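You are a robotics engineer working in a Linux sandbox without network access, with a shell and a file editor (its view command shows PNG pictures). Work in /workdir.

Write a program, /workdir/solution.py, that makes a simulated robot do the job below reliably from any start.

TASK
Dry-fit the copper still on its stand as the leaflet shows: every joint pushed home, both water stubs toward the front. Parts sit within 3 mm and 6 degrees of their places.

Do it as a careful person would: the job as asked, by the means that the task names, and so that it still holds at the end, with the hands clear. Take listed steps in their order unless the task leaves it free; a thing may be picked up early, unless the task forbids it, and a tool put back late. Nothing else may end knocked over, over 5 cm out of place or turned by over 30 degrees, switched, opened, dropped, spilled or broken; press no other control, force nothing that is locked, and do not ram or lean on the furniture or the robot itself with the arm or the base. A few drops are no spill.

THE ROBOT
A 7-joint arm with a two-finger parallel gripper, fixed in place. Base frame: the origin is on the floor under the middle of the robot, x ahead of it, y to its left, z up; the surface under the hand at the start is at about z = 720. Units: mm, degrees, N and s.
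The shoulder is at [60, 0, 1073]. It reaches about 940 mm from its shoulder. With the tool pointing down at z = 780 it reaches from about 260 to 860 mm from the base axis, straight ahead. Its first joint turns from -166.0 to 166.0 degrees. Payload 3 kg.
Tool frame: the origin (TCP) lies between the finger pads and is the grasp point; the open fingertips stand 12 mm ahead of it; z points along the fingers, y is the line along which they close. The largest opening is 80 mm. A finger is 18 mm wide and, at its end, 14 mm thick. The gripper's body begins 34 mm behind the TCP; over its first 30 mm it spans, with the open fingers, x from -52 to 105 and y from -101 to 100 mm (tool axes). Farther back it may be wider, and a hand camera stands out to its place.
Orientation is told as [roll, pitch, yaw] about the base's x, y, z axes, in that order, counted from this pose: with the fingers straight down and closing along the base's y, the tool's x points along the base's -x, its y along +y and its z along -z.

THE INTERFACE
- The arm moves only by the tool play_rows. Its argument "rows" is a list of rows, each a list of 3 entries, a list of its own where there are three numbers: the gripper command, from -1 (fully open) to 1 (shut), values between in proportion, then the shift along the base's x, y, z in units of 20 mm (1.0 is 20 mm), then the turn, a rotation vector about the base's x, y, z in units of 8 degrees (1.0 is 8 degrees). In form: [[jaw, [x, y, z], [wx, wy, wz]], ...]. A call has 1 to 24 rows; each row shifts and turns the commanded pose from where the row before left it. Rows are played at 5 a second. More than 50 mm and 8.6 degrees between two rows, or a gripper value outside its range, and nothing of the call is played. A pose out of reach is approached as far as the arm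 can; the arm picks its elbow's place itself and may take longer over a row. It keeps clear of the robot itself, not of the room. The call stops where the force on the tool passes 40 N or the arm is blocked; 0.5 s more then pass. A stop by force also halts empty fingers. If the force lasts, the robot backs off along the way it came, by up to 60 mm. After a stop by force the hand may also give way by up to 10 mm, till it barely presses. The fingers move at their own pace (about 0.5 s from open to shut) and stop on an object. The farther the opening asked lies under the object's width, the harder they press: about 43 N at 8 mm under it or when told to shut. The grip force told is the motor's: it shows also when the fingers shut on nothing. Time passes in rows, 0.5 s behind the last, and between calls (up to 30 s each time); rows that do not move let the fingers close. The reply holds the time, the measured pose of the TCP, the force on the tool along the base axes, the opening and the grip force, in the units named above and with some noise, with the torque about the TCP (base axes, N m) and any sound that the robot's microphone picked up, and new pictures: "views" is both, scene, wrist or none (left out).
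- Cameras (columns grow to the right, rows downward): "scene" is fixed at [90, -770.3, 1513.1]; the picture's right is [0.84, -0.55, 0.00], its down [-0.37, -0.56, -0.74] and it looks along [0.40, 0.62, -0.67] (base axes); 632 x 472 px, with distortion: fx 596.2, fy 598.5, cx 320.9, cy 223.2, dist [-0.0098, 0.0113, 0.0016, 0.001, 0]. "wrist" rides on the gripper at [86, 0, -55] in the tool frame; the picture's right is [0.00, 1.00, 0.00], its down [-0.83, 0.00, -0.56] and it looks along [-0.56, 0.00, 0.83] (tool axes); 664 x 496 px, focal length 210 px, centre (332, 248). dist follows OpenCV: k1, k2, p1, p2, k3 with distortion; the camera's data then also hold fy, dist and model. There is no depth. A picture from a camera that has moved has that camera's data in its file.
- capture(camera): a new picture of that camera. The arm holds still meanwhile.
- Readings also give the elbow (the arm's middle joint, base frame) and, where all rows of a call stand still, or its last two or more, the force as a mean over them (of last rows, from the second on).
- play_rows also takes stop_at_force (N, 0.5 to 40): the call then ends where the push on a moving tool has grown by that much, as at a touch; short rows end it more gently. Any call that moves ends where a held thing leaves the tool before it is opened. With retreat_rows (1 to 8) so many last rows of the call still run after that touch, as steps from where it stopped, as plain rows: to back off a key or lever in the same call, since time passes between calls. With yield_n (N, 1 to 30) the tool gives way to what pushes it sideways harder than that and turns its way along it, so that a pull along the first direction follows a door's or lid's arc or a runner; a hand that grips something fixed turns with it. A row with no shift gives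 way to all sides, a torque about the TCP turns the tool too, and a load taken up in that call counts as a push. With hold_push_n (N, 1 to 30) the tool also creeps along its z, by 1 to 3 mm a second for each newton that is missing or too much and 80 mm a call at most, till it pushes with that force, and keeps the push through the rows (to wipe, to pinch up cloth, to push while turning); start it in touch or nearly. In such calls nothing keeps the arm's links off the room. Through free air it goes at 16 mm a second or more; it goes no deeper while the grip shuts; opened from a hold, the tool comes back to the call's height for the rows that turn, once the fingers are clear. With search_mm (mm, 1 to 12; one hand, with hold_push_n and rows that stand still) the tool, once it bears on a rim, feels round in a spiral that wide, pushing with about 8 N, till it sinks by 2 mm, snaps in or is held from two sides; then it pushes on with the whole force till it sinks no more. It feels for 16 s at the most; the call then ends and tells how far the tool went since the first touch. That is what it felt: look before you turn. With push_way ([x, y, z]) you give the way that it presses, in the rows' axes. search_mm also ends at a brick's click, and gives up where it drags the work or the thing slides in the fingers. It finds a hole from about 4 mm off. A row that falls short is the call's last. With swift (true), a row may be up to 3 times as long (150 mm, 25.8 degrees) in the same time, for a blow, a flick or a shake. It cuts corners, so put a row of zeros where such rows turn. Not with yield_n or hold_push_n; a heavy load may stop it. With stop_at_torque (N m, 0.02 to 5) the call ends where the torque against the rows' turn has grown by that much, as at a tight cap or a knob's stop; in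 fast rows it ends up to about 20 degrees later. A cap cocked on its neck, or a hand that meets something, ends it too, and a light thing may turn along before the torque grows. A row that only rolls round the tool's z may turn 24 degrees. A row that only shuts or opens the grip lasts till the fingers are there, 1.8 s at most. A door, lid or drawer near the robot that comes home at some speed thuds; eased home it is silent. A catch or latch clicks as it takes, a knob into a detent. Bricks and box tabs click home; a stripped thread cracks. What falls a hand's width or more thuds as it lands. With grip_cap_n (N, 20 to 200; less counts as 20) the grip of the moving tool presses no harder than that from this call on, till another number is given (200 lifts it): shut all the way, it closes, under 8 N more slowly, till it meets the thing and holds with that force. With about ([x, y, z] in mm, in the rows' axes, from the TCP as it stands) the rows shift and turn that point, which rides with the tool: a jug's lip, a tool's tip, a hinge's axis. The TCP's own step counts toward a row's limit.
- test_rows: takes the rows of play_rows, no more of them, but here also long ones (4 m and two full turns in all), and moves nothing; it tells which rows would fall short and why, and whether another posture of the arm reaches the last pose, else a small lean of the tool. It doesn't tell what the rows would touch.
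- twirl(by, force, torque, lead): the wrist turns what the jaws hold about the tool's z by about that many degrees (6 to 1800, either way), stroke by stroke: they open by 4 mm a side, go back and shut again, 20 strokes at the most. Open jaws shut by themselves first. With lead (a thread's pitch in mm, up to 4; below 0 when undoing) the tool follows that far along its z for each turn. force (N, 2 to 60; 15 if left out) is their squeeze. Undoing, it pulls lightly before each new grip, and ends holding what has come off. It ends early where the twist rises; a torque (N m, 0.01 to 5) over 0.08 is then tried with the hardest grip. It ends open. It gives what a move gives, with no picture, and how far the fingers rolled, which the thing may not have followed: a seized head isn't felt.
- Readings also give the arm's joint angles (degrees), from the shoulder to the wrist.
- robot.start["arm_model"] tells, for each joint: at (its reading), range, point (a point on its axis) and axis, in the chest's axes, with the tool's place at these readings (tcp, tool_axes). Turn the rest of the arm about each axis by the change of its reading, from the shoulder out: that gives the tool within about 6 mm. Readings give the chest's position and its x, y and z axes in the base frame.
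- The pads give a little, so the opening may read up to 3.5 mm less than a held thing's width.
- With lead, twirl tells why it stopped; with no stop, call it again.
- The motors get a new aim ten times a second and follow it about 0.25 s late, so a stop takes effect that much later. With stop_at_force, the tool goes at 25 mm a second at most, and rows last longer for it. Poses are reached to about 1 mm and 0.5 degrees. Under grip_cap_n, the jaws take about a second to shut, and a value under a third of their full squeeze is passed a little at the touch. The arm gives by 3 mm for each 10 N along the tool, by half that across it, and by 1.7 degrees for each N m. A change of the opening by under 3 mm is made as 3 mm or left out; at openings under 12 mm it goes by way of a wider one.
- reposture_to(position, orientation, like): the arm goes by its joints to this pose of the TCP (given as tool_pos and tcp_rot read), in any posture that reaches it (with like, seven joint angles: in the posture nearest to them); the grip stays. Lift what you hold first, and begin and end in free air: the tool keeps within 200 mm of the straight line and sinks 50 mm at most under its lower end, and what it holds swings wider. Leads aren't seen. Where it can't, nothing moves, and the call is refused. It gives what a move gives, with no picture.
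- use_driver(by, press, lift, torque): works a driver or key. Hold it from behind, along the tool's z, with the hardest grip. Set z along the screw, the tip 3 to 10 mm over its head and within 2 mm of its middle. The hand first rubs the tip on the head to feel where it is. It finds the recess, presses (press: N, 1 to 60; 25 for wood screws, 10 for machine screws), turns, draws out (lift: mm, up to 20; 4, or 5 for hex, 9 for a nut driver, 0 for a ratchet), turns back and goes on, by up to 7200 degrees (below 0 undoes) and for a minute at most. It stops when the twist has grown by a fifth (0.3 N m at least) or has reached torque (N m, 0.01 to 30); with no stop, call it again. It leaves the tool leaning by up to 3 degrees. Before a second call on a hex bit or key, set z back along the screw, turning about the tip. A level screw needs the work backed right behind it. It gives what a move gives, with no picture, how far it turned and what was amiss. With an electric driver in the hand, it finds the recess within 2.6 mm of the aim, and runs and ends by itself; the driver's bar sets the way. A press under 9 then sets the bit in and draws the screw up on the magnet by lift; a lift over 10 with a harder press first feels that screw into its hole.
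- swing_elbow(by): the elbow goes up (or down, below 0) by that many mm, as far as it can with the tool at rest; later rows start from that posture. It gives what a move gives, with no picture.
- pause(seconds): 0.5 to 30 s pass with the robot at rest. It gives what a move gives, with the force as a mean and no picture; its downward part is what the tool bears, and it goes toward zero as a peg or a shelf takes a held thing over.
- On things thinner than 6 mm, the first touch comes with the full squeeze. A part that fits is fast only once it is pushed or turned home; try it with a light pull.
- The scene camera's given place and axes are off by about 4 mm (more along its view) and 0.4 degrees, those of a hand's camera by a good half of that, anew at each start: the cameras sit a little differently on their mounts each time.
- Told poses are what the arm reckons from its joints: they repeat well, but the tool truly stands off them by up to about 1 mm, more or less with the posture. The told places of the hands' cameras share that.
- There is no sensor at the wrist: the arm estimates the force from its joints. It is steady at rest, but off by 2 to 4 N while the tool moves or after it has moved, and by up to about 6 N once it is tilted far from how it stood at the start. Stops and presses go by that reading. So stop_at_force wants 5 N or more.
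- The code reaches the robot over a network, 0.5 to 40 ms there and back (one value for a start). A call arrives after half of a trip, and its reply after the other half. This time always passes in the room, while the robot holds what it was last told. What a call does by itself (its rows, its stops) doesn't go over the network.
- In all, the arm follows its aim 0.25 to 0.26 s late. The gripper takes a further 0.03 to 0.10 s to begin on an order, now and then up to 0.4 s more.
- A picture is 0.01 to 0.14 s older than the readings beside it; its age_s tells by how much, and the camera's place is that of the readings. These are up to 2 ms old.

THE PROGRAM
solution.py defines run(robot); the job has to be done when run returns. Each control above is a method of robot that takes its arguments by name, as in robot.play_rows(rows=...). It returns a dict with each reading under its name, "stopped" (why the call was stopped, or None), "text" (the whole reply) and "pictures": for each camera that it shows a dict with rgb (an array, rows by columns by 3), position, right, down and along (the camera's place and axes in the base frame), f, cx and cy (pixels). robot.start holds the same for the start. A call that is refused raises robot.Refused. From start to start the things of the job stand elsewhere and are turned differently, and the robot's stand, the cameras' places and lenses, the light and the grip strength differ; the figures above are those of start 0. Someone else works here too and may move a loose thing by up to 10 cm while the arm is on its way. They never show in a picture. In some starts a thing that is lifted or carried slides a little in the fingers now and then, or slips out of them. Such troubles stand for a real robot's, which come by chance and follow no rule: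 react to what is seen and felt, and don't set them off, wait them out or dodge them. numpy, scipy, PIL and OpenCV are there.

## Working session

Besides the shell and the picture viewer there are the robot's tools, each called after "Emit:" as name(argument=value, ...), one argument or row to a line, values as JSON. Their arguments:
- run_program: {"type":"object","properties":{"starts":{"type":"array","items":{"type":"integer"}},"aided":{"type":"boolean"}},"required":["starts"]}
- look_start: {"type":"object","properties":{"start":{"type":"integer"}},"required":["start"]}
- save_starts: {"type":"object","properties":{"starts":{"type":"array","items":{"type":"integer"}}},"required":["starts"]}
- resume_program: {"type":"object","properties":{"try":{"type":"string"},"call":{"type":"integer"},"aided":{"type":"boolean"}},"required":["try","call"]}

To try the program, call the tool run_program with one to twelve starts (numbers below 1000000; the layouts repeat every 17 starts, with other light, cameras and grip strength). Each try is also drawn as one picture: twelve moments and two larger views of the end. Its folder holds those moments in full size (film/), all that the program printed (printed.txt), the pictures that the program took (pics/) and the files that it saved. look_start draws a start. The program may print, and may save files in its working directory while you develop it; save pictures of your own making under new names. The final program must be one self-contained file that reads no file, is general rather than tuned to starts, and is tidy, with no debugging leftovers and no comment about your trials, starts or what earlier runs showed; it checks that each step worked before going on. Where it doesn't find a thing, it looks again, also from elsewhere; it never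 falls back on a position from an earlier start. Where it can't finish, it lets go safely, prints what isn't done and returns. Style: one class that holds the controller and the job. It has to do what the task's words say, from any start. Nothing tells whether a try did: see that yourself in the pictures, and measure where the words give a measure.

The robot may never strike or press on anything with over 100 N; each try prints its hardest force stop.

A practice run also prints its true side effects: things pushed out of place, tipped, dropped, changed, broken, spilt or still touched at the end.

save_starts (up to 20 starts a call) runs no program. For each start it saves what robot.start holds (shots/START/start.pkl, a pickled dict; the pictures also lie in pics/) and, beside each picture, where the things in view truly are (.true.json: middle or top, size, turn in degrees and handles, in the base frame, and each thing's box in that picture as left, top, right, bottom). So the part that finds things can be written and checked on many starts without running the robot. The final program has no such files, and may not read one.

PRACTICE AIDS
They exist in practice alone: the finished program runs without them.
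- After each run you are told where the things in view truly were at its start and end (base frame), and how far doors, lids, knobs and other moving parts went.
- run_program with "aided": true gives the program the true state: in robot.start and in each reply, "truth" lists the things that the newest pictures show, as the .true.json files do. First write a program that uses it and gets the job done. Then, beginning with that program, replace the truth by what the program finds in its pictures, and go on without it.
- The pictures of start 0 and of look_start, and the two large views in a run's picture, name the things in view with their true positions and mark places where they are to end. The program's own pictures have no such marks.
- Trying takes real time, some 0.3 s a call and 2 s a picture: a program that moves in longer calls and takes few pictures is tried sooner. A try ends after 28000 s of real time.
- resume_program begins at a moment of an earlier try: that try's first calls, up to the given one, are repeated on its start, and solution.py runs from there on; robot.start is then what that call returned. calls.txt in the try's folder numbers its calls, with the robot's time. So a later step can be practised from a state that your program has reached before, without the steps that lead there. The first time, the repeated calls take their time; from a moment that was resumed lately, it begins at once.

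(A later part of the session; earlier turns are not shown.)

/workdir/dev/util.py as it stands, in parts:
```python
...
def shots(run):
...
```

```bash
cd /workdir; cat dev/tail.py dev/mk.py dev/util.py; cat runs/015_start0/log.txt | sed 's/  */ /g' | cut -c1-200 | tail -90
```

```text
RESUME = None
UPTO = None
#STATE


def run(robot):
    import pickle, time, base64, traceback
    np.set_printoptions(precision=2, suppress=True, linewidth=220)
    names = {'riveted copper boiler':'boiler','vapour cone':'cone','still collar':'collar','still cap':'cap','column tube':'column','column reducer':'reducer','copper stub':'stub','long condenser pipe':'pipe','water jacket':'jacket','jacket tee':'tee','swan neck':'swan neck'}
    logf = open("log.txt", "w")
    t0 = time.time()

    class Spy:
        calls = 0
        truth = robot.start.get("truth") or []
        start, Refused = robot.start, robot.Refused
        def __getattr__(self, name):
            def call(**kw):
                r = getattr(robot, name)(**kw)
                Spy.calls += 1
                if r.get("truth") and r.get("pictures"): Spy.truth = r["truth"]
                if r.get("stopped") and "as much as was asked" not in r["stopped"]: print("   STOP", Spy.calls, r["stopped"], file=logf)
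                extra = [l for l in r["text"].split("\n") if "sound" in l or "heard" in l or "click" in l or "thud" in l]
                if extra: print("   SOUND", Spy.calls, extra, file=logf)
                return r
            return call

    class Dev(StillBuilder):
        shots = []
        def say(self, *words, part=None):
            text = " ".join(f"{w:.2f}" if isinstance(w, float) else str(np.round(w, 2)) if isinstance(w, (np.ndarray, tuple)) else str(w) for w in words)
            if part and Spy.truth:
                pts = apply(part[1], SHAPES[part[0]].points); local = SHAPES[part[0]].points
                c = apply(part[1], (local.min(0) + local.max(0)) / 2)
                same = [t for t in Spy.truth if names.get(t["name"]) == part[0]]
                if same:
                    t = min(same, key=lambda t: norm(c - t["centre"]))
                    text += f" | est-true {c - t['centre']} yaw {t['yaw']}/{bearing(part[1][:3,0]):.0f} tilt {t.get('tilt')}/{angle(part[1][:3,2], Z):.1f}"
            print(f"[{Spy.calls} {self.reading['t']:.0f}s {time.time()-t0:.0f}r v{len(self.shots)}]", text, "F", np.round(self.reading["contact_force"], 0), file=logf, flush=True)
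        def snap(self):
            r = self.robot.capture(camera="wrist")
            view = self.view(r["pictures"]["wrist"], self.reading)
            pic = dict(r["pictures"]["wrist"]); pic["rgb"] = cv2.imencode(".png", pic["rgb"])[1]
            self.shots.append(dict(pic=pic, reading={k: v for k, v in self.reading.items() if k != "pictures"}, truth=r.get("truth"), state=self.state(), call=Spy.calls))
            return view
        def state(self):
            return pickle.dumps({k: getattr(self, k) for k in ("kit", "mount", "parts", "fitted", "held", "tones", "aim", "opening")} | {"clutter": np.float16(self.clutter)})
        def checkpoint(self):
            pickle.dump((Spy.calls, self.state()), open(f"state{len(self.fitted)}.pkl", "wb"))
            self.say("=== checkpoint", len(self.fitted))
            if UPTO is not None and len(self.fitted) >= UPTO: raise KeyboardInterrupt

    if RESUME and "wrist" not in (robot.start.get("pictures") or {}):
        Spy.start = dict(robot.start, pictures=robot.capture(camera="wrist")["pictures"]); Spy.calls += 1
    if RESUME:
        Spy.start = dict(RESUME["start"], **{k: v for k, v in Spy.start.items()})
    b = Dev(Spy())
    if RESUME:
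        Spy.calls += RESUME["calls"]
        vars(b).update(pickle.loads(base64.b64decode(RESUME["state"]))); b.clutter = np.float64(b.clutter)
    try:
        if "experiment" in globals(): experiment(b)
        else: b.build()
    except KeyboardInterrupt:
        pass
    except Exception:
        traceback.print_exc(file=logf); print(traceback.format_exc()[-300:])
    finally:
        pickle.dump(dict(shots=Dev.shots, start={k: Spy.start[k] for k in ("arm_model", "chest position")}), open("shots.pkl", "wb"))
        print("fitted", len(b.fitted), "t", b.reading["t"], "real", round(time.time() - t0), "pics", len(Dev.shots))
        logf.close()
# mk.py [upto=N] [from=RUNDIR:STEP] [exp=file] : builds solution.py with the dev tail
import sys,pickle,base64,subprocess,glob
a=dict(x.split('=') for x in sys.argv[1:])
subprocess.run('cd /workdir; cat dev/src/*.py > dev/still.py',shell=True)
t=open('/workdir/dev/tail.py').read()
if 'upto' in a: t=t.replace('UPTO = None','UPTO = '+a['upto'])
if 'from' in a:
    d,k=a['from'].split(':'); d=glob.glob(f'/workdir/runs/{d}*')[0]
    calls,state=pickle.load(open(f'{d}/state{k}.pkl','rb'))
    st=pickle.load(open(f'{d}/shots.pkl','rb'))['start']
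    t=t.replace('#STATE','RESUME = '+repr(dict(calls=calls,state=base64.b64encode(state),start=st)))
    print('resume',d.split('/')[-1],'call',calls)
open('/workdir/solution.py','w').write(open('/workdir/dev/still.py').read()+t+(open(a['exp']).read() if 'exp' in a else ''))
subprocess.run('python3 -m py_compile /workdir/solution.py',shell=True)
import sys,json,pickle,time,glob; sys.path.insert(0,'/workdir/dev')
from still import *
np.set_printoptions(precision=2,suppress=True,linewidth=200)
def start(s): return pickle.load(open(f'/workdir/shots/{s}/start.pkl','rb'))
def builder(s,cls=None): return (cls or StillBuilder)(Record(start=start(s),Refused=RuntimeError))
def things(s):
    out=[]
    for c in ('scene','wrist'):
        for t in json.load(open(f'/workdir/shots/{s%17}/pics/000_{c}.true.json'))['things']:
            if not any(o['name']==t['name'] and o['centre']==t['centre'] for o in out): out.append(t)
    return out
def true_kit(s):
    T=things(s);p=[t for t in T if t['name']=='long condenser pipe'][0]
    K=turn(Z,p['yaw']);o=np.array([*p['centre'][:2],732])-apply(K,(295,75,0))
    k=inv(K)@shift(o);l=k[:3,3];l[:2]=np.round(l[:2]/5)*5 if p['yaw']==-90 else l[:2]
    return shift(apply(K,l))@K
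def sheet(ims,n,path='/tmp/a.png'):
    ims=list(ims)
    while len(ims)%n: ims.append(ims[0]*0)
    cv2.imwrite(path,np.vstack([np.hstack(ims[i:i+n]) for i in range(0,len(ims),n)])[...,::-1])
def draw(b,v,items,N=400,pad=12,label='',others=()):
    ms=[m for m in (b.edges(body,T,v,3,others) for body,T in items) if m]
    o=np.zeros((N,N,3),np.uint8)
    if not ms: return o
    uv=np.concatenate([m.pixels for m in ms]);lo=np.maximum(uv.min(0)-pad,0).astype(int);hi=(uv.max(0)+pad).astype(int)
    im=np.clip(v.rgb[lo[1]:hi[1],lo[0]:hi[0]],0,255).astype(np.uint8);K=N/max(im.shape[:2])
    im=cv2.resize(im,None,fx=K,fy=K,interpolation=cv2.INTER_CUBIC)
    for m in ms:
        r,w=b.match(m,np.zeros(len(m.points)),.7)
        for p,ww in zip((m.pixels-lo+.5)*K-.5,w): cv2.circle(im,(int(p[0]*16),int(p[1]*16)),13,(0,255,0) if ww>.4 else (0,120,255),-1,cv2.LINE_AA,4)
    o[:im.shape[0],:im.shape[1]]=im[:N,:N];cv2.putText(o,label,(4,14),0,.5,(255,255,0),1);return o
def survey(s):
    d=pickle.load(open(glob.glob(f'/workdir/runs/0[01][890]_start{s}/survey.pkl')[0],'rb'))
    b=StillBuilder(Record(start=d['start'],Refused=RuntimeError)); b.kit=d['kit']
    return b,[b.view(p,r) for p,r,t in d['views']],d
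KIND={'riveted copper boiler':'boiler','vapour cone':'cone','still collar':'collar','still cap':'cap','column tube':'column','column reducer':'reducer','copper stub':'stub','long condenser pipe':'pipe','water jacket':'jacket','jacket tee':'tee','swan neck':'swan neck'}
def all_things(s,d=None):
    d=d or survey(s)[2];out=[]
    for t in things(s)+[t for p,r,T in d['views'] for t in T]:
        if not any(o['name']==t['name'] and norm(np.subtract(o['centre'],t['centre']))<8 for o in out): out.append(t)
    return out
def shots(run):
    d=pickle.load(open(glob.glob(f'/workdir/runs/{run}*')[0]+'/shots.pkl','rb'))
    for s in d['shots']: s['pic']['rgb']=cv2.imdecode(s['pic']['rgb'],1)
    s=d['shots'][0]; st=dict(s['reading'],pictures=dict(wrist=s['pic']),**d['start'])
    b=StillBuilder(Record(start=st,Refused=RuntimeError))
    def at(i,state=None):
        s=d['shots'][i]; vars(b).update(pickle.loads(s['state'])); b.clutter=np.float64(b.clutter); b.reading=s['reading']
        return b.view(s['pic'],s['reading'])
    return b,at,d['shots']
def err(kind,pose,truth):
    local=SHAPES[kind].points;c=apply(pose,(local.min(0)+local.max(0))/2)
    same=[t for t in truth if KIND.get(t['name'])==kind]
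    return c-min(same,key=lambda t:norm(c-t['centre']))['centre'] if same else np.full(3,np.nan)
[366 522s 279r v9] plan lower water stub 2.83 [ 7.61 0. 25.47] [-0.95 0. -0.31] 315 F [ 1. -3. 2.]
[373 554s 312r v11] measure stub 0.64 [ 0.13 -0.28 0.39] [-0. 0.16 -2.06] | est-true [-0.25 -0.23 -0.28] yaw -90.0/0 tilt 90/89.9 F [-0. -2. 0.]
[379 561s 322r v11] gripped 14.50 15.80 [0. 0.31 0.47] [-0.19 0.06 -0.24] F [ 0. -2. 2.]
[388 571s 349r v14] measure tee 0.57 [-0.39 -0.14 -0.13] [ 0.14 -0.22 -1.17] | est-true [-0.97 -0.15 -0.5 ] yaw 180.0/179 tilt 177/177.7 F [ 0. -3. 2.]
[388 571s 349r v14] held stub 0.56 0.57 [ 1.47 0.01 -0.66] [-0.02 0.04 -0.07] bias [ 0.22 0.03 -0.75] [0. 0.48 0.07] F [ 0. -3. 2.]
[388 571s 349r v14] firm [-0.24 0.09 -0.37] F [ 0. -3. 2.]
[390 576s 366r v14] plug [0. 0.] -1.92 False F [-3. -2. 3.]
[392 579s 380r v14] push 12 -2.47 True F [-5. -4. 4.]
[399 586s 396r v16] measure tee 0.54 [-2.15 -1.68 0.03] [ 2.07 -3.08 2.12] | est-true [-0.53 0. 0.19] yaw -180.0/-179 tilt 176/176.1 F [-1. -2. 2.]
[399 586s 396r v16] measure stub 0.63 [-1.44 -0.93 -0.61] [-0.03 -8.1 0.59] | est-true [ 0.04 -0. 0.1 ] yaw -85.0/166 tilt 99/98.9 F [-1. -2. 2.]
[399 586s 396r v16] placed lower water stub [-0.91 0.19 0.13] [-1.96 -5.03 -1.67] F [-1. -2. 2.]
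[399 586s 396r v16] === checkpoint 10 F [-1. -2. 2.]
[399 586s 401r v16] plan water jacket 2.75 [ 0. 0. 110.] [ 0.95 0. -0.31] -30 F [-1. -2. 2.]
[405 599s 419r v18] measure jacket 0.84 [-0.1 0.79 -0.23] [ 0.04 0.1 -0. ] | est-true [-0.03 0.13 -0.05] yaw -90.0/-90 tilt 0/0.0 F [ 2. -3. 2.]
[405 599s 419r v18] is_gone? tee 0.41 1 F [ 2. -3. 2.]
[412 607s 431r v18] gripped 21.00 22 [ 0.13 -0.03 0.15] [0.12 0.41 0.48] F [ 1. -3. 2.]
[422 620s 468r v21] measure pipe 0.63 [-0. -0. 0.5] [-0.23 -0.84 0. ] | est-true [ 0.01 0.28 -0.24] yaw -150.0/-90 tilt 1/0.8 F [ 2. -4. 1.]
[422 620s 468r v21] measure tee 0.00 [0. 0. 0.] [0. 0. 0.] | est-true [-0.53 0. 0.19] yaw -180.0/-179 tilt 176/176.1 F [ 2. -4. 1.]
[422 620s 468r v21] held jacket 0.81 0.81 [-0.01 0.08 0.15] [-0.01 -0.1 0.03] bias [-0.15 -0.66 -0.73] [ 0.11 0.42 -0.36] F [ 2. -4. 1.]
[422 620s 468r v21] firm [-0.06 -0.35 -0.09] F [ 2. -4. 1.]
[424 623s 478r v21] enter 195.10 [0. 0. 0.] 190.01 [-0.04 0.38] F [ 2. -1. 2.]
[426 631s 498r v21] slid 22 21.80 None F [ 3. -2. 3.]
[429 636s 517r v21] enter 19 [-1.83 0.11 0. ] 13.59 [-0.39 0.12] F [ 3. -2. 2.]
[430 637s 523r v21] slid 2 2.10 None F [ 0. -2. 1.]
[431 639s 535r v21] push 12 0.38 True F [ 2. -2. 3.]
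[438 646s 550r v23] measure pipe 0.88 [ 0. 0. -0.75] [ 0.31 -0.11 0. ] | est-true [-0.25 -0.46 -0.99] yaw -150.0/-90 tilt 1/0.9 F [ 1. -2. 3.]
[438 646s 550r v23] measure tee 0.57 [ 0.28 -0.35 -0.1 ] [ 0.82 0.9 -0.13] | est-true [-0.71 0.09 0.17] yaw 180.0/-179 tilt 177/177.0 F [ 1. -2. 3.]
[438 646s 550r v23] measure jacket 0.75 [-1.53 -0.33 -0.42] [ 0.34 -0.42 0. ] | est-true [-0.98 -0.4 -0.98] yaw -120.0/-90 tilt 2/1.2 F [ 1. -2. 3.]
[438 646s 550r v23] placed water jacket [-1.37 0.1 -0.32] [ 0.03 -0.31 -0. ] F [ 1. -2. 3.]
[438 646s 550r v23] === checkpoint 11 F [ 1. -2. 3.]
[438 646s 559r v23] plan upper tee 3.32 [ 6.3 0. 37.93] [-0.79 0. -0.62] 0 F [ 1. -2. 3.]
[447 669s 591r v25] measure tee 0.69 [-0.11 0.37 0.41] [ -0.02 -0.18 -18.81] | est-true [ 0.1 -0.7 -0.13] yaw -28.0/-28 tilt 0/0.2 F [ 3. -3. 2.]
[452 675s 600r v25] gripped 24.00 24.60 [ 0.29 0.09 -0.11] [0.08 0.24 0.16] F [ 0. -2. 0.]
[463 693s 649r v28] measure pipe 0.83 [-0. 0. 0.97] [-0.02 0.03 -0. ] | est-true [-0.18 -0.41 -0.02] yaw -150.0/-90 tilt 1/0.8 F [-1. -2. -1.]
[463 693s 649r v28] measure jacket 0.00 [0. 0. 0.] [0. 0. 0.] | est-true [-0.98 -0.4 -0.98] yaw -120.0/-90 tilt 2/1.2 F [-1. -2. -1.]
[463 693s 649r v28] held tee 0.83 0.64 [-7.26 0.14 12.56] [0.17 4.53 0.16] bias [ 0.78 0.48 -0.54] [-0.59 -0.36 -0.05] F [-1. -2. -1.]
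[463 693s 649r v28] firm [0.26 0.37 0.4 ] F [-1. -2. -1.]
[465 696s 657r v28] enter 94.10 [0. 0. 0.] 89.16 [-0.51 0.02] F [-2. 1. -1.]
[466 700s 669r v28] slid 22 22.25 None F [-3. -2. -1.]
[468 703s 686r v28] enter 19 [-2.15 -0.06 0. ] 14.42 [ 0.16 -0.4 ] F [-1. 1. 1.]
[469 704s 695r v28] slid 2 1.45 None F [-2. -0. 0.]
[470 706s 709r v28] push 12 0.44 True F [-2. 0. 1.]
[477 714s 724r v30] measure pipe 0.84 [ 0. -0. -0.08] [ 0.21 0.29 -0. ] | est-true [-0.5 0.1 -0.09] yaw -150.0/-90 tilt 1/0.6 F [-1. -0. 0.]
[477 714s 724r v30] measure jacket 0.68 [ 2.48 0.85 -0.71] [1.31 0.3 0. ] | est-true [-0.19 0.08 -1.7 ] yaw -120.0/-90 tilt 1/1.6 F [-1. -0. 0.]
[477 714s 724r v30] measure tee 0.68 [-0.25 -0.93 -0.03] [ 0.13 0.35 -2.75] | est-true [-0.68 -0.06 0.18] yaw 177.0/177 tilt 1/0.6 F [-1. -0. 0.]
[477 714s 724r v30] placed upper tee [-0.32 -0.24 1.14] [-0.06 -0.08 -2.68] F [-1. -0. 0.]
[477 714s 724r v30] === checkpoint 12 F [-1. -0. 0.]
[477 714s 739r v30] plan upper water stub 2.28 [ 0. 0. 23.] [-1. 0. -0.] 105 F [-1. -0. 0.]
[485 739s 775r v32] measure stub 0.61 [ 0.28 0.78 -0.35] [0. 0.11 1.4 ] | est-true [-0.21 -0.11 -0.67] yaw -90.0/-0 tilt 90/89.9 F [-0. -2. -0.]
[489 744s 785r v32] gripped 14.50 15.80 [-0.29 -0.19 0.27] [-0. -0.29 -0.2 ] F [-0. -2. 1.]
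[499 756s 820r v35] measure tee 0.55 [-0.33 -0.18 0.55] [-0.52 0.41 -0.36] | est-true [-0.8 -0.94 0.78] yaw 177.0/177 tilt 1/0.4 F [ 0. -2. 3.]
[499 756s 820r v35] held stub 0.69 0.71 [ 0.72 -0.05 -0.12] [ 0.01 -0.01 0.21] bias [ 0.39 0.07 -0.25] [0. 0.9 0. ] F [ 0. -2. 3.]
[499 756s 820r v35] firm [-0.09 0.17 -0.13] F [ 0. -2. 3.]
[504 764s 846r v35] plug [0. 0.] -2.28 False F [-2. -2. 3.]
[506 767s 869r v35] push 12 -9.31 False F [-8. -0. 3.]
[513 775s 889r v37] measure tee 0.59 [ 3.94 1.86 -0.01] [ 0.57 -3.17 0.62] | est-true [-0.45 0.55 0.32] yaw 180.0/178 tilt 4/3.4 F [-2. -2. 3.]
[513 775s 889r v37] measure stub 0.58 [ 1.65 0.05 -0.16] [-0.43 -7.92 2.09] | est-true [ 0.27 -0.08 0.47] yaw -75.0/-5 tilt 99/98.2 F [-2. -2. 3.]
[513 775s 889r v37] placed upper water stub [-0.7 -1.36 0.73] [-1.01 -4.76 1.41] F [-2. -2. 3.]
[513 775s 889r v37] === checkpoint 13 F [-2. -2. 3.]
[513 775s 890r v37] plan swan neck 4.71 [30.66 0. 32.76] [-0.71 0. -0.71] 0 F [-2. -2. 3.]
[520 788s 911r v39] measure swan neck 0.67 [ 0.1 -0.66 -1.36] [-0.56 1.44 -0.26] | est-true [ 0.08 -0.79 -1.38] yaw 75.0/75 tilt 0/1.5 F [-1. -3. 1.]
[528 796s 929r v39] gripped 15.10 15.60 [ 0.53 0.63 -0.02] [-0.22 -0.02 0.15] F [-0. -4. 2.]
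[539 818s 973r v42] measure stub 0.73 [-0.11 -0.08 -0.2 ] [0. 0. 0.] | est-true [-0.21 -0.64 -0.53] yaw -123.0/-90 tilt 0/0.1 F [ 0. -1. -3.]
[539 818s 973r v42] measure pipe 0.55 [0. 0. 0.12] [-0.24 0.11 0. ] | est-true [-0.23 -0.32 0.03] yaw -150.0/-90 tilt 1/0.4 F [ 0. -1. -3.]
[539 818s 973r v42] held swan neck 0.61 0.75 [ 1.67 0.07 -0.41] [-0.17 2.06 0.21] bias [ 0.31 -0.25 0.31] [ 0.29 0.26 -0.14] F [ 0. -1. -3.]
[539 818s 973r v42] SLID F [ 0. -1. -3.]
[539 818s 973r v42] firm [ 0.15 -0.24 0.23] F [ 0. -1. -3.]
[539 818s 973r v42] catch [-2.04 1.26 0. ] F [ 0. -1. -3.]
[541 822s 984r v42] caught 7.72 F [ 1. -2. -1.]
[546 828s 1022r v42] levelled 7.87 F [ 2. -2. -2.]
[547 832s 1047r v42] push 12 -0.93 True F [-1. -0. -0.]
[554 839s 1064r v44] measure stub 0.68 [-1.15 0.4 0.03] [-0. 0. 0.] | est-true [-1.36 -0.25 -0.51] yaw -123.0/-90 tilt 0/0.1 F [ 1. -0. -2.]
[554 839s 1064r v44] measure pipe 0.62 [-0. 0. -0.3] [0.87 0.24 0. ] | est-true [-0.65 -1.41 -0.28] yaw -150.0/-90 tilt 0/0.9 F [ 1. -0. -2.]
[554 839s 1064r v44] measure swan neck 0.69 [-1.02 -0.28 1.14] [ 0.37 0.08 -0.22] | est-true [-0.67 -0.44 0.97] yaw -90.0/-90 tilt 0/0.1 F [ 1. -0. -2.]
[554 839s 1064r v44] placed swan neck [ 0.1 -0.29 0.43] [-0.11 -0.02 -0.61] F [ 1. -0. -2.]
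[554 839s 1064r v44] === checkpoint 14 F [ 1. -0. -2.]
[563 851s 1084r v46] measure boiler 0.36 [-0.33 0.44 0.45] [-0.06 -0.12 -0. ] | est-true [-0.9 0.75 0.82] yaw 149.0/-90 tilt 0/0.1 F [-0. -3. -0.]
[563 851s 1084r v46] measure cone 0.69 [-0.22 -0.32 0.06] [-0. 0.01 0. ] | est-true [-0.2 -0.71 -0.43] yaw 106.0/-90 tilt 0/0.1 F [-0. -3. -0.]
[563 851s 1084r v46] measure collar 0.69 [ 0.21 -0.4 -1.58] [-0. -0.01 -0. ] | est-true [ 0.13 -0.6 -2.19] yaw -45.0/-90 tilt 0/0.1 F [-0. -3. -0.]
[563 851s 1084r v46] measure cap 0.54 [-1. -0.37 -0.17] [ 0.01 -0.01 0. ] | est-true [-0.66 -0.42 0.31] yaw 0.0/-90 tilt 0/0.1 F [-0. -3. -0.]
[563 851s 1084r v46] measure column 0.80 [-0.89 -1.15 0. ] [-0. -0. -0.] | est-true [-0.97 -0.92 -0.45] yaw -110.0/-90 tilt 0/0.2 F [-0. -3. -0.]
[563 851s 1084r v46] measure reducer 0.67 [-0.03 -0.38 -0.07] [ 0.02 -0. 0. ] | est-true [ 0.12 -0.44 -0.05] yaw 165.0/-90 tilt 0/0.1 F [-0. -3. -0.]
[563 851s 1084r v46] measure stub 0.62 [ 0.19 -0.74 -5.1 ] [ 0. 0. -0.] | est-true [-1.16 -0.99 -5.6 ] yaw -123.0/-90 tilt 0/0.2 F [-0. -3. -0.]
[563 851s 1085r v46] measure pipe 0.67 [ 0. -0. 0.08] [-0.61 -0.18 0. ] | est-true [-1.09 0.05 -0.19] yaw -150.0/-90 tilt 0/0.5 F [-0. -3. -0.]
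[563 851s 1085r v46] measure tee 0.52 [ 2.25 -0.54 0.84] [-0.26 2.4 -0.54] | est-true [-0.68 -0.53 0.28] yaw 180.0/-179 tilt 179/179.3 F [-0. -3. -0.]
[563 851s 1085r v46] measure stub 0.56 [ 1.47 -0.94 2.53] [ 0. 1.68 -1.42] | est-true [-0.58 -0.39 0.3 ] yaw -87.0/161 tilt 95/97.2 F [-0. -3. -0.]
[563 851s 1085r v46] measure jacket 0.75 [ 0.34 -0.61 -0.09] [-0.71 1.27 -0. ] | est-true [-0.52 -0.78 -1.78] yaw -120.0/-90 tilt 1/0.8 F [-0. -3. -0.]
[563 851s 1085r v46] measure tee 0.49 [-0.83 -0.77 0.04] [0.57 1.47 4.25] | est-true [-1.53 -0.13 -0.43] yaw 180.0/-178 tilt 3/2.1 F [-0. -3. -0.]
[563 851s 1085r v46] measure stub 0.58 [ 0.21 -0.47 0.4 ] [ 0. -0.05 0.72] | est-true [-0.52 0.17 -0.15] yaw -76.0/-4 tilt 99/98.2 F [-0. -3. -0.]
[563 851s 1085r v46] measure swan neck 0.75 [-0.19 0.02 -0.26] [ 0.1 1.21 -0.41] | est-true [-0.48 -0.46 0.71] yaw -90.0/-91 tilt 0/1.2 F [-0. -3. -0.]
```

```bash
cd /workdir; ls runs/015_start0 runs/015_start0/film | head -50; tail -40 runs/015_start0/printed.txt | cut -c1-600
```

```text
runs/015_start0:
calls.txt
film
film.png
log.txt
pics
printed.txt
shots.pkl
solution.py
state10.pkl
state11.pkl
state12.pkl
state13.pkl
state14.pkl
state9.pkl

runs/015_start0/film:
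00_411s.png
01_438s.png
02_472s.png
03_548s.png
04_577s.png
05_609s.png
06_641s.png
07_675s.png
08_712s.png
09_790s.png
10_832s.png
11_851s.png
fitted 14 t 851.4 real 1085 pics 46
```

View /workdir/dev/leaflet.png

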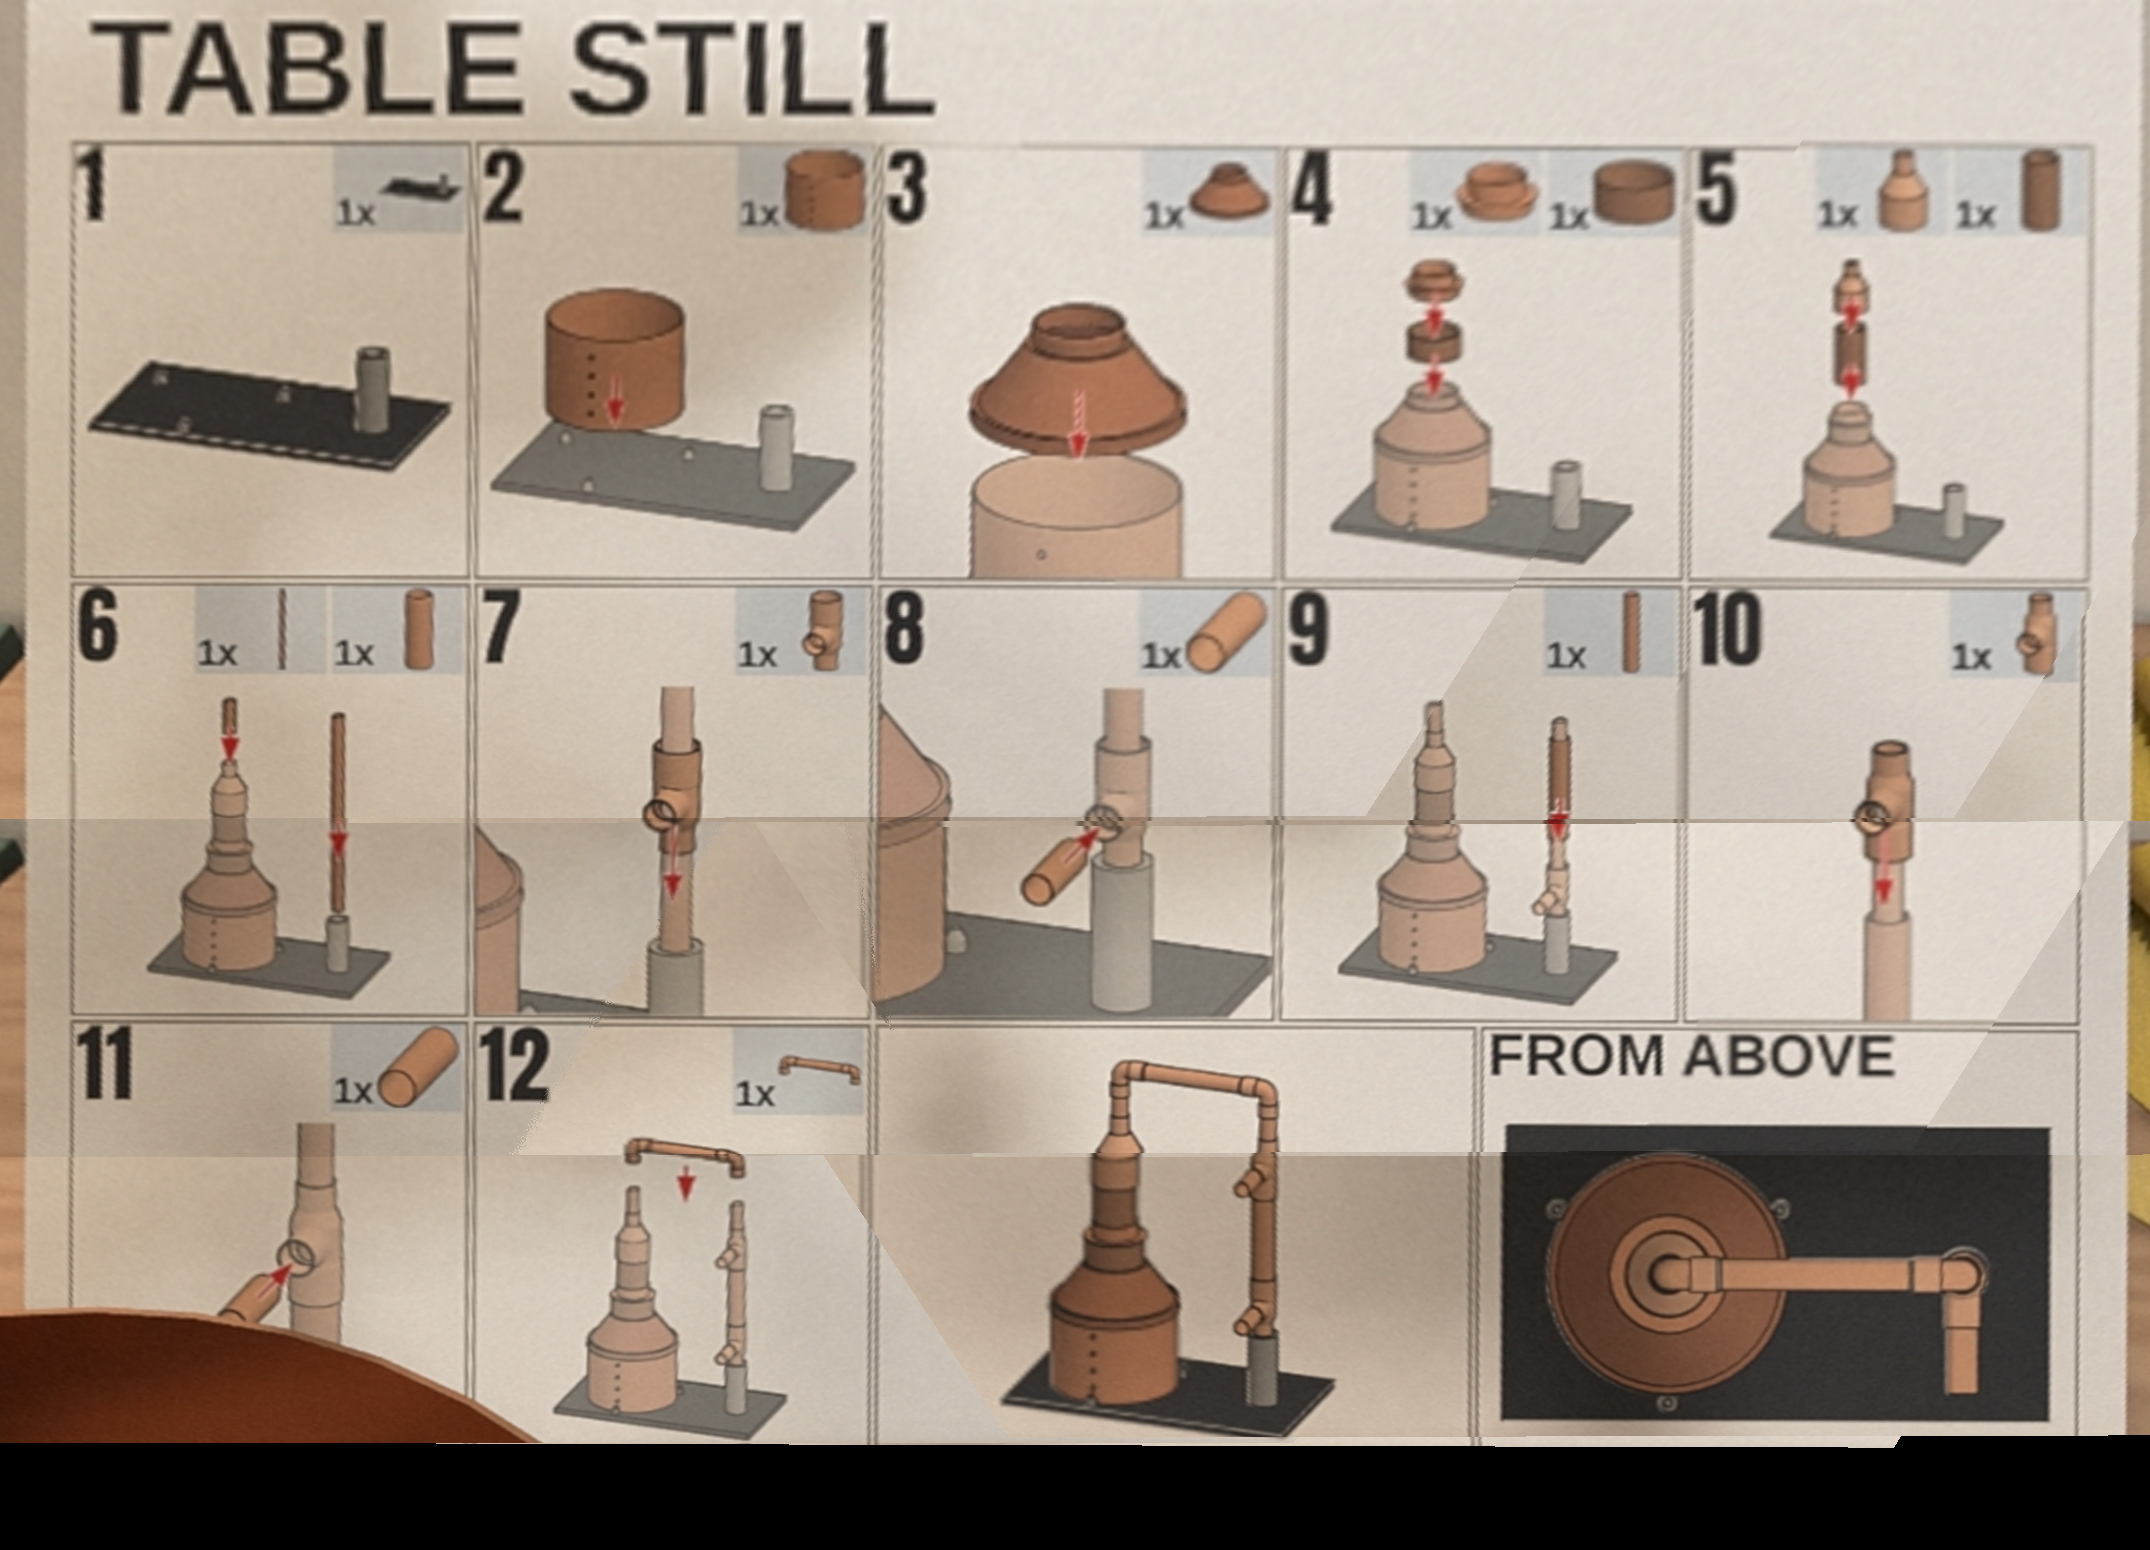

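View /workdir/runs/015_start0/film.png

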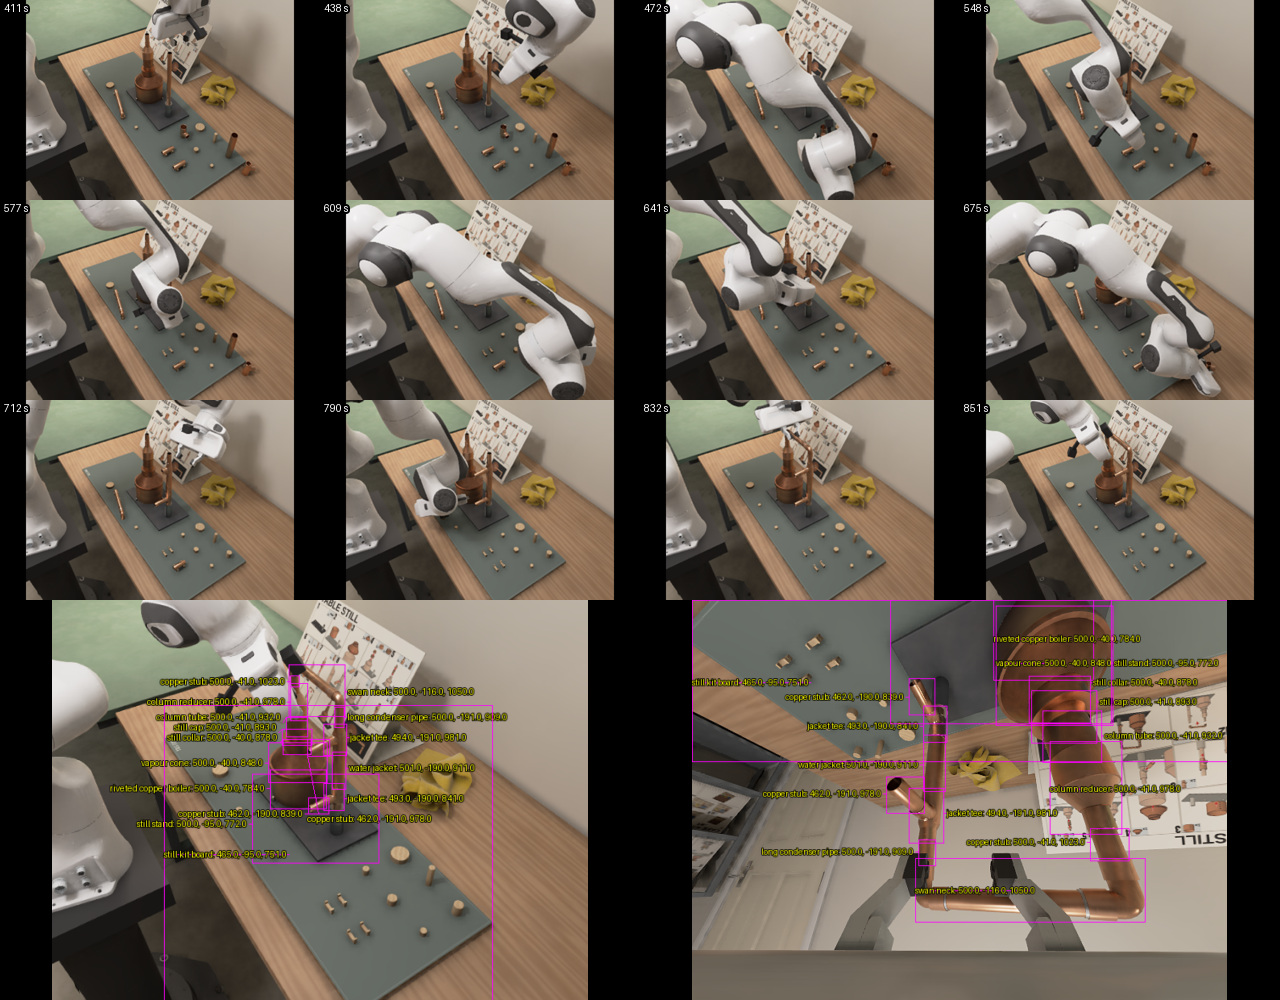

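```bash
cd /workdir; cat > /tmp/t.py <<'E'
import sys; sys.path.insert(0,'/workdir/dev')
from util import *
b,at,S=shots('015')
for t in S[-1]['truth']: print(t)
E
python3 /tmp/t.py | cut -c1-330; grep -n "stop_at\|hold_push" runs/013_start0/solution.py runs/014_start0/solution.py | tail; sed 's/  */ /g' runs/014_start0/log.txt | cut -c1-180 | tail -30
```

```text
{'name': 'riveted copper boiler', 'centre': [500.0, -40.0, 784.0], 'size': [120.0, 120.0, 85.0], 'yaw': 149.0, 'tilt': 0, 'foot_top_z': [742.0, 827.0]}
{'name': 'vapour cone', 'centre': [500.0, -40.0, 848.0], 'size': [125.0, 125.0, 58.0], 'yaw': 106.0, 'tilt': 0, 'foot_top_z': [819.0, 877.0]}
{'name': 'still collar', 'centre': [500.0, -40.0, 878.0], 'size': [58.0, 58.0, 26.0], 'yaw': -45.0, 'tilt': 0, 'foot_top_z': [865.0, 891.0]}
{'name': 'still cap', 'centre': [500.0, -41.0, 893.0], 'size': [60.0, 60.0, 27.0], 'yaw': 0.0, 'tilt': 0, 'foot_top_z': [880.0, 907.0]}
{'name': 'column tube', 'centre': [500.0, -41.0, 932.0], 'size': [41.0, 41.0, 80.0], 'yaw': -110.0, 'tilt': 0, 'foot_top_z': [892.0, 972.0]}
{'name': 'column reducer', 'centre': [500.0, -41.0, 978.0], 'size': [46.0, 46.0, 68.0], 'yaw': 165.0, 'tilt': 0, 'foot_top_z': [944.0, 1012.0]}
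{'name': 'copper stub', 'centre': [500.0, -41.0, 1023.0], 'size': [16.0, 16.0, 46.0], 'yaw': -123.0, 'tilt': 0, 'foot_top_z': [1000.0, 1046.0]}
{'name': 'long condenser pipe', 'centre': [500.0, -191.0, 909.0], 'size': [16.0, 16.0, 274.0], 'yaw': -150.0, 'tilt': 0, 'foot_top_z': [772.0, 1046.0]}
{'name': 'jacket tee', 'centre': [493.0, -190.0, 841.0], 'size': [40.0, 27.0, 58.0], 'yaw': 180.0, 'tilt': 179, 'foot_top_z': [811.0, 870.0]}
{'name': 'water jacket', 'centre': [501.0, -190.0, 911.0], 'size': [22.0, 22.0, 120.0], 'yaw': -120.0, 'tilt': 1, 'foot_top_z': [850.0, 971.0]}
{'name': 'jacket tee', 'centre': [494.0, -191.0, 981.0], 'size': [40.0, 27.0, 58.0], 'yaw': 180.0, 'tilt': 3, 'foot_top_z': [950.0, 1011.0]}
{'name': 'copper stub', 'centre': [462.0, -190.0, 839.0], 'size': [16.0, 16.0, 46.0], 'yaw': -87.0, 'tilt': 95, 'foot_top_z': [826.0, 852.0]}
{'name': 'copper stub', 'centre': [462.0, -191.0, 978.0], 'size': [16.0, 16.0, 46.0], 'yaw': -76.0, 'tilt': 99, 'foot_top_z': [964.0, 992.0]}
{'name': 'swan neck', 'centre': [500.0, -116.0, 1050.0], 'size': [170.0, 20.0, 35.0], 'yaw': -90.0, 'tilt': 0, 'foot_top_z': [1033.0, 1068.0]}
{'name': 'still stand', 'centre': [500.0, -95.0, 772.0], 'size': [280.0, 150.0, 80.0], 'yaw': -90.0, 'tilt': 0, 'foot_top_z': [732.0, 812.0]}
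{'name': 'still kit board', 'centre': [465.0, -95.0, 751.0], 'size': [840.0, 300.0, 62.0], 'yaw': -90.0, 'tilt': 0, 'foot_top_z': [720.0, 782.0]}
runs/013_start0/solution.py:1211:        return self.play(self.paced(poses, pace), rest=1, stop_at_force=force)
runs/014_start0/solution.py:1211:        return self.play(self.paced(poses, pace), rest=1, stop_at_force=force)
runs/014_start0/solution.py:1558:    b.play(rows[:24], stop_at_force=10); e("batch1")
runs/014_start0/solution.py:1559:    b.play(rows[24:], rest=1, stop_at_force=10); e("batch2")
[325 438s 38r v0] settled tool-aim [-0.33 -0.82 -0.57] [0.19 0.2 0.14] [-41.2 -24.7 -10.1 156.8 93.3 41.9 53.9] None F [ 2. -1. 1.]
[326 439s 39r v0] hop tool-aim [-0.52 -0.41 -0.68] [0.1 0.1 0.12] [-41.2 -24.6 -10.2 156.8 93.4 41.9 53.7] None F [ 2. -3. 1.]
[327 441s 41r v0] probe tool-aim [-0.32 -0.41 -0.58] [0.14 0.1 0.11] [-41.1 -23.7 -10.4 156.9 94.4 42.1 52.3] None F [ 2. -4. 1.]
[328 442s 42r v0] hop tool-aim [-0.32 -0.81 -0.98] [0.05 0.1 0.03] [-41. -24.4 -10.2 156.6 93.5 41.8 53.6] None F [ 2. -3. 2.]
[329 444s 45r v0] probe tool-aim [-0.12 -0.51 -0.48] [0.1 0.1 0.02] [-40.9 -23.6 -10.4 156.7 94.5 42. 52.3] None F [ 3. -2. 1.]
[330 445s 46r v0] hop tool-aim [-0.02 0.09 -0.68] [0.05 0.1 0.03] [-41. -24.6 -10.3 156.8 93.5 41.8 53.7] None F [ 2. -2. 1.]
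[331 447s 48r v0] probe tool-aim [-0.02 -0.11 -0.08] [0.1 0.1 0.02] [-40.9 -23.8 -10.5 156.9 94.4 42. 52.4] None F [ 2. -2. 2.]
[332 448s 49r v0] hop tool-aim [-0.12 -0.81 -0.08] [0.1 0.1 0.12] [-40.9 -24.5 -10.3 156.6 93.4 41.7 53.8] None F [ 2. -1. 2.]
[333 450s 52r v0] probe tool-aim [-0.02 -0.71 0.02] [0.14 0.1 0.11] [-40.8 -23.6 -10.6 156.7 94.5 41.9 52.4] None F [ 2. -3. 1.]
[334 451s 53r v0] hop tool-aim [-0.32 0.09 -0.58] [0.1 0.1 0.12] [-40.9 -24.7 -10.4 156.8 93.4 41.7 53.7] None F [ 3. -2. 2.]
[335 453s 55r v0] probe tool-aim [-0.22 -0.11 0.42] [0.1 0.1 0.02] [-40.7 -23.9 -10.6 156.9 94.3 41.9 52.5] None F [ 2. -2. 3.]
[336 454s 57r v0] hop tool-aim [-0.32 -0.41 0.02] [0.1 0.1 0.12] [-40.8 -24.6 -10.5 156.6 93.3 41.7 53.8] None F [ 4. -2. 1.]
[337 456s 59r v0] probe tool-aim [-0.22 -0.71 0.42] [0.14 0.1 0.11] [-40.6 -23.7 -10.7 156.7 94.3 41.9 52.5] None F [ 1. -3. 2.]
[338 457s 60r v0] hop tool-aim [-0.52 -0.11 0.32] [0.1 0.1 0.02] [-40.7 -24.8 -10.5 156.8 93.2 41.6 54. ] None F [ 2. -3. 1.]
[339 459s 63r v0] probe tool-aim [-0.22 -0.11 -0.08] [0.14 0.1 0.11] [-40.6 -23.8 -10.8 156.9 94.3 41.9 52.4] None F [ 2. -3. 1.]
[340 460s 66r v0] hop tool-aim [-0.22 -0.61 0.62] [0.1 0.1 0.12] [-40.6 -24.6 -10.6 156.6 93.2 41.6 54. ] None F [ 2. -2. 0.]
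[341 462s 68r v0] probe tool-aim [-0.02 -0.81 0.42] [0.14 0.1 0.11] [-40.5 -23.7 -10.8 156.7 94.3 41.8 52.5] None F [ 1. -3. 0.]
[342 463s 70r v0] rest tool-aim [-0.12 -0.81 0.62] [0.1 0.1 0.02] [-40.5 -23.7 -10.8 156.7 94.3 41.8 52.5] None F [ 1. -3. 0.]
[343 464s 71r v0] hop tool-aim [-0.02 -0.51 0.12] [0.1 0.1 0.12] [-40.6 -24.7 -10.7 156.7 93.2 41.6 53.9] None F [ 2. -2. 2.]
[344 466s 73r v0] glide tool-aim [ 0.18 -0.31 0.82] [0.14 0.1 0.11] [-40.4 -23.9 -10.9 156.8 94.2 41.8 52.6] None F [ 2. -1. -0.]
[345 467s 74r v0] hop tool-aim [-0.02 -1.01 0.52] [0.1 0.1 0.12] [-40.4 -24.5 -10.7 156.5 93.3 41.5 53.9] None F [ 3. -2. 1.]
[346 469s 76r v0] glide tool-aim [ 0.08 -0.91 1.32] [0.14 0.1 0.11] [-40.3 -23.8 -10.9 156.6 94.2 41.7 52.7] None F [ 1. -2. 2.]
[347 470s 77r v0] hop tool-aim [-0.22 -0.01 0.82] [0.1 0.1 0.02] [-40.4 -24.9 -10.8 156.8 93.1 41.5 54. ] None F [ 2. -2. 1.]
[348 472s 79r v0] glide tool-aim [-0.12 -0.01 1.42] [0.1 0.1 0.02] [-40.3 -24.1 -11. 156.8 94. 41.7 52.7] None F [ 2. -1. 1.]
[349 473s 80r v0] hop tool-aim [-0.02 -0.61 1.72] [0.1 0.1 0.02] [-40.3 -24.8 -10.8 156.6 93. 41.4 54.2] None F [ 2. -2. 0.]
[350 475s 83r v0] glide tool-aim [-0.02 -0.91 1.12] [0.14 0.1 0.11] [-40.2 -23.9 -11.1 156.7 94.1 41.7 52.7] None F [ 2. -3. 2.]
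[351 476s 84r v0] hop tool-aim [-0.12 -0.11 1.12] [0.1 0.1 0.02] [-40.3 -24.9 -10.9 156.7 93.1 41.4 54.1] None F [ 1. -0. 1.]
[352 478s 86r v0] glide tool-aim [-0.02 -0.31 2.02] [0.14 0.1 0.11] [-40.2 -24.1 -11.1 156.8 93.9 41.6 52.8] None F [ 2. -5. 2.]
[353 479s 87r v0] hop tool-aim [-0.62 -0.61 1.42] [0.1 0.1 0.02] [-40.2 -24.8 -11. 156.6 93. 41.4 54.1] None F [ 3. -2. 0.]
[354 481s 90r v0] glide tool-aim [-0.52 -0.71 2.02] [0.14 0.1 0.11] [-40.1 -24. -11.2 156.7 94. 41.6 52.8] None F [ 2. -2. 2.]
```

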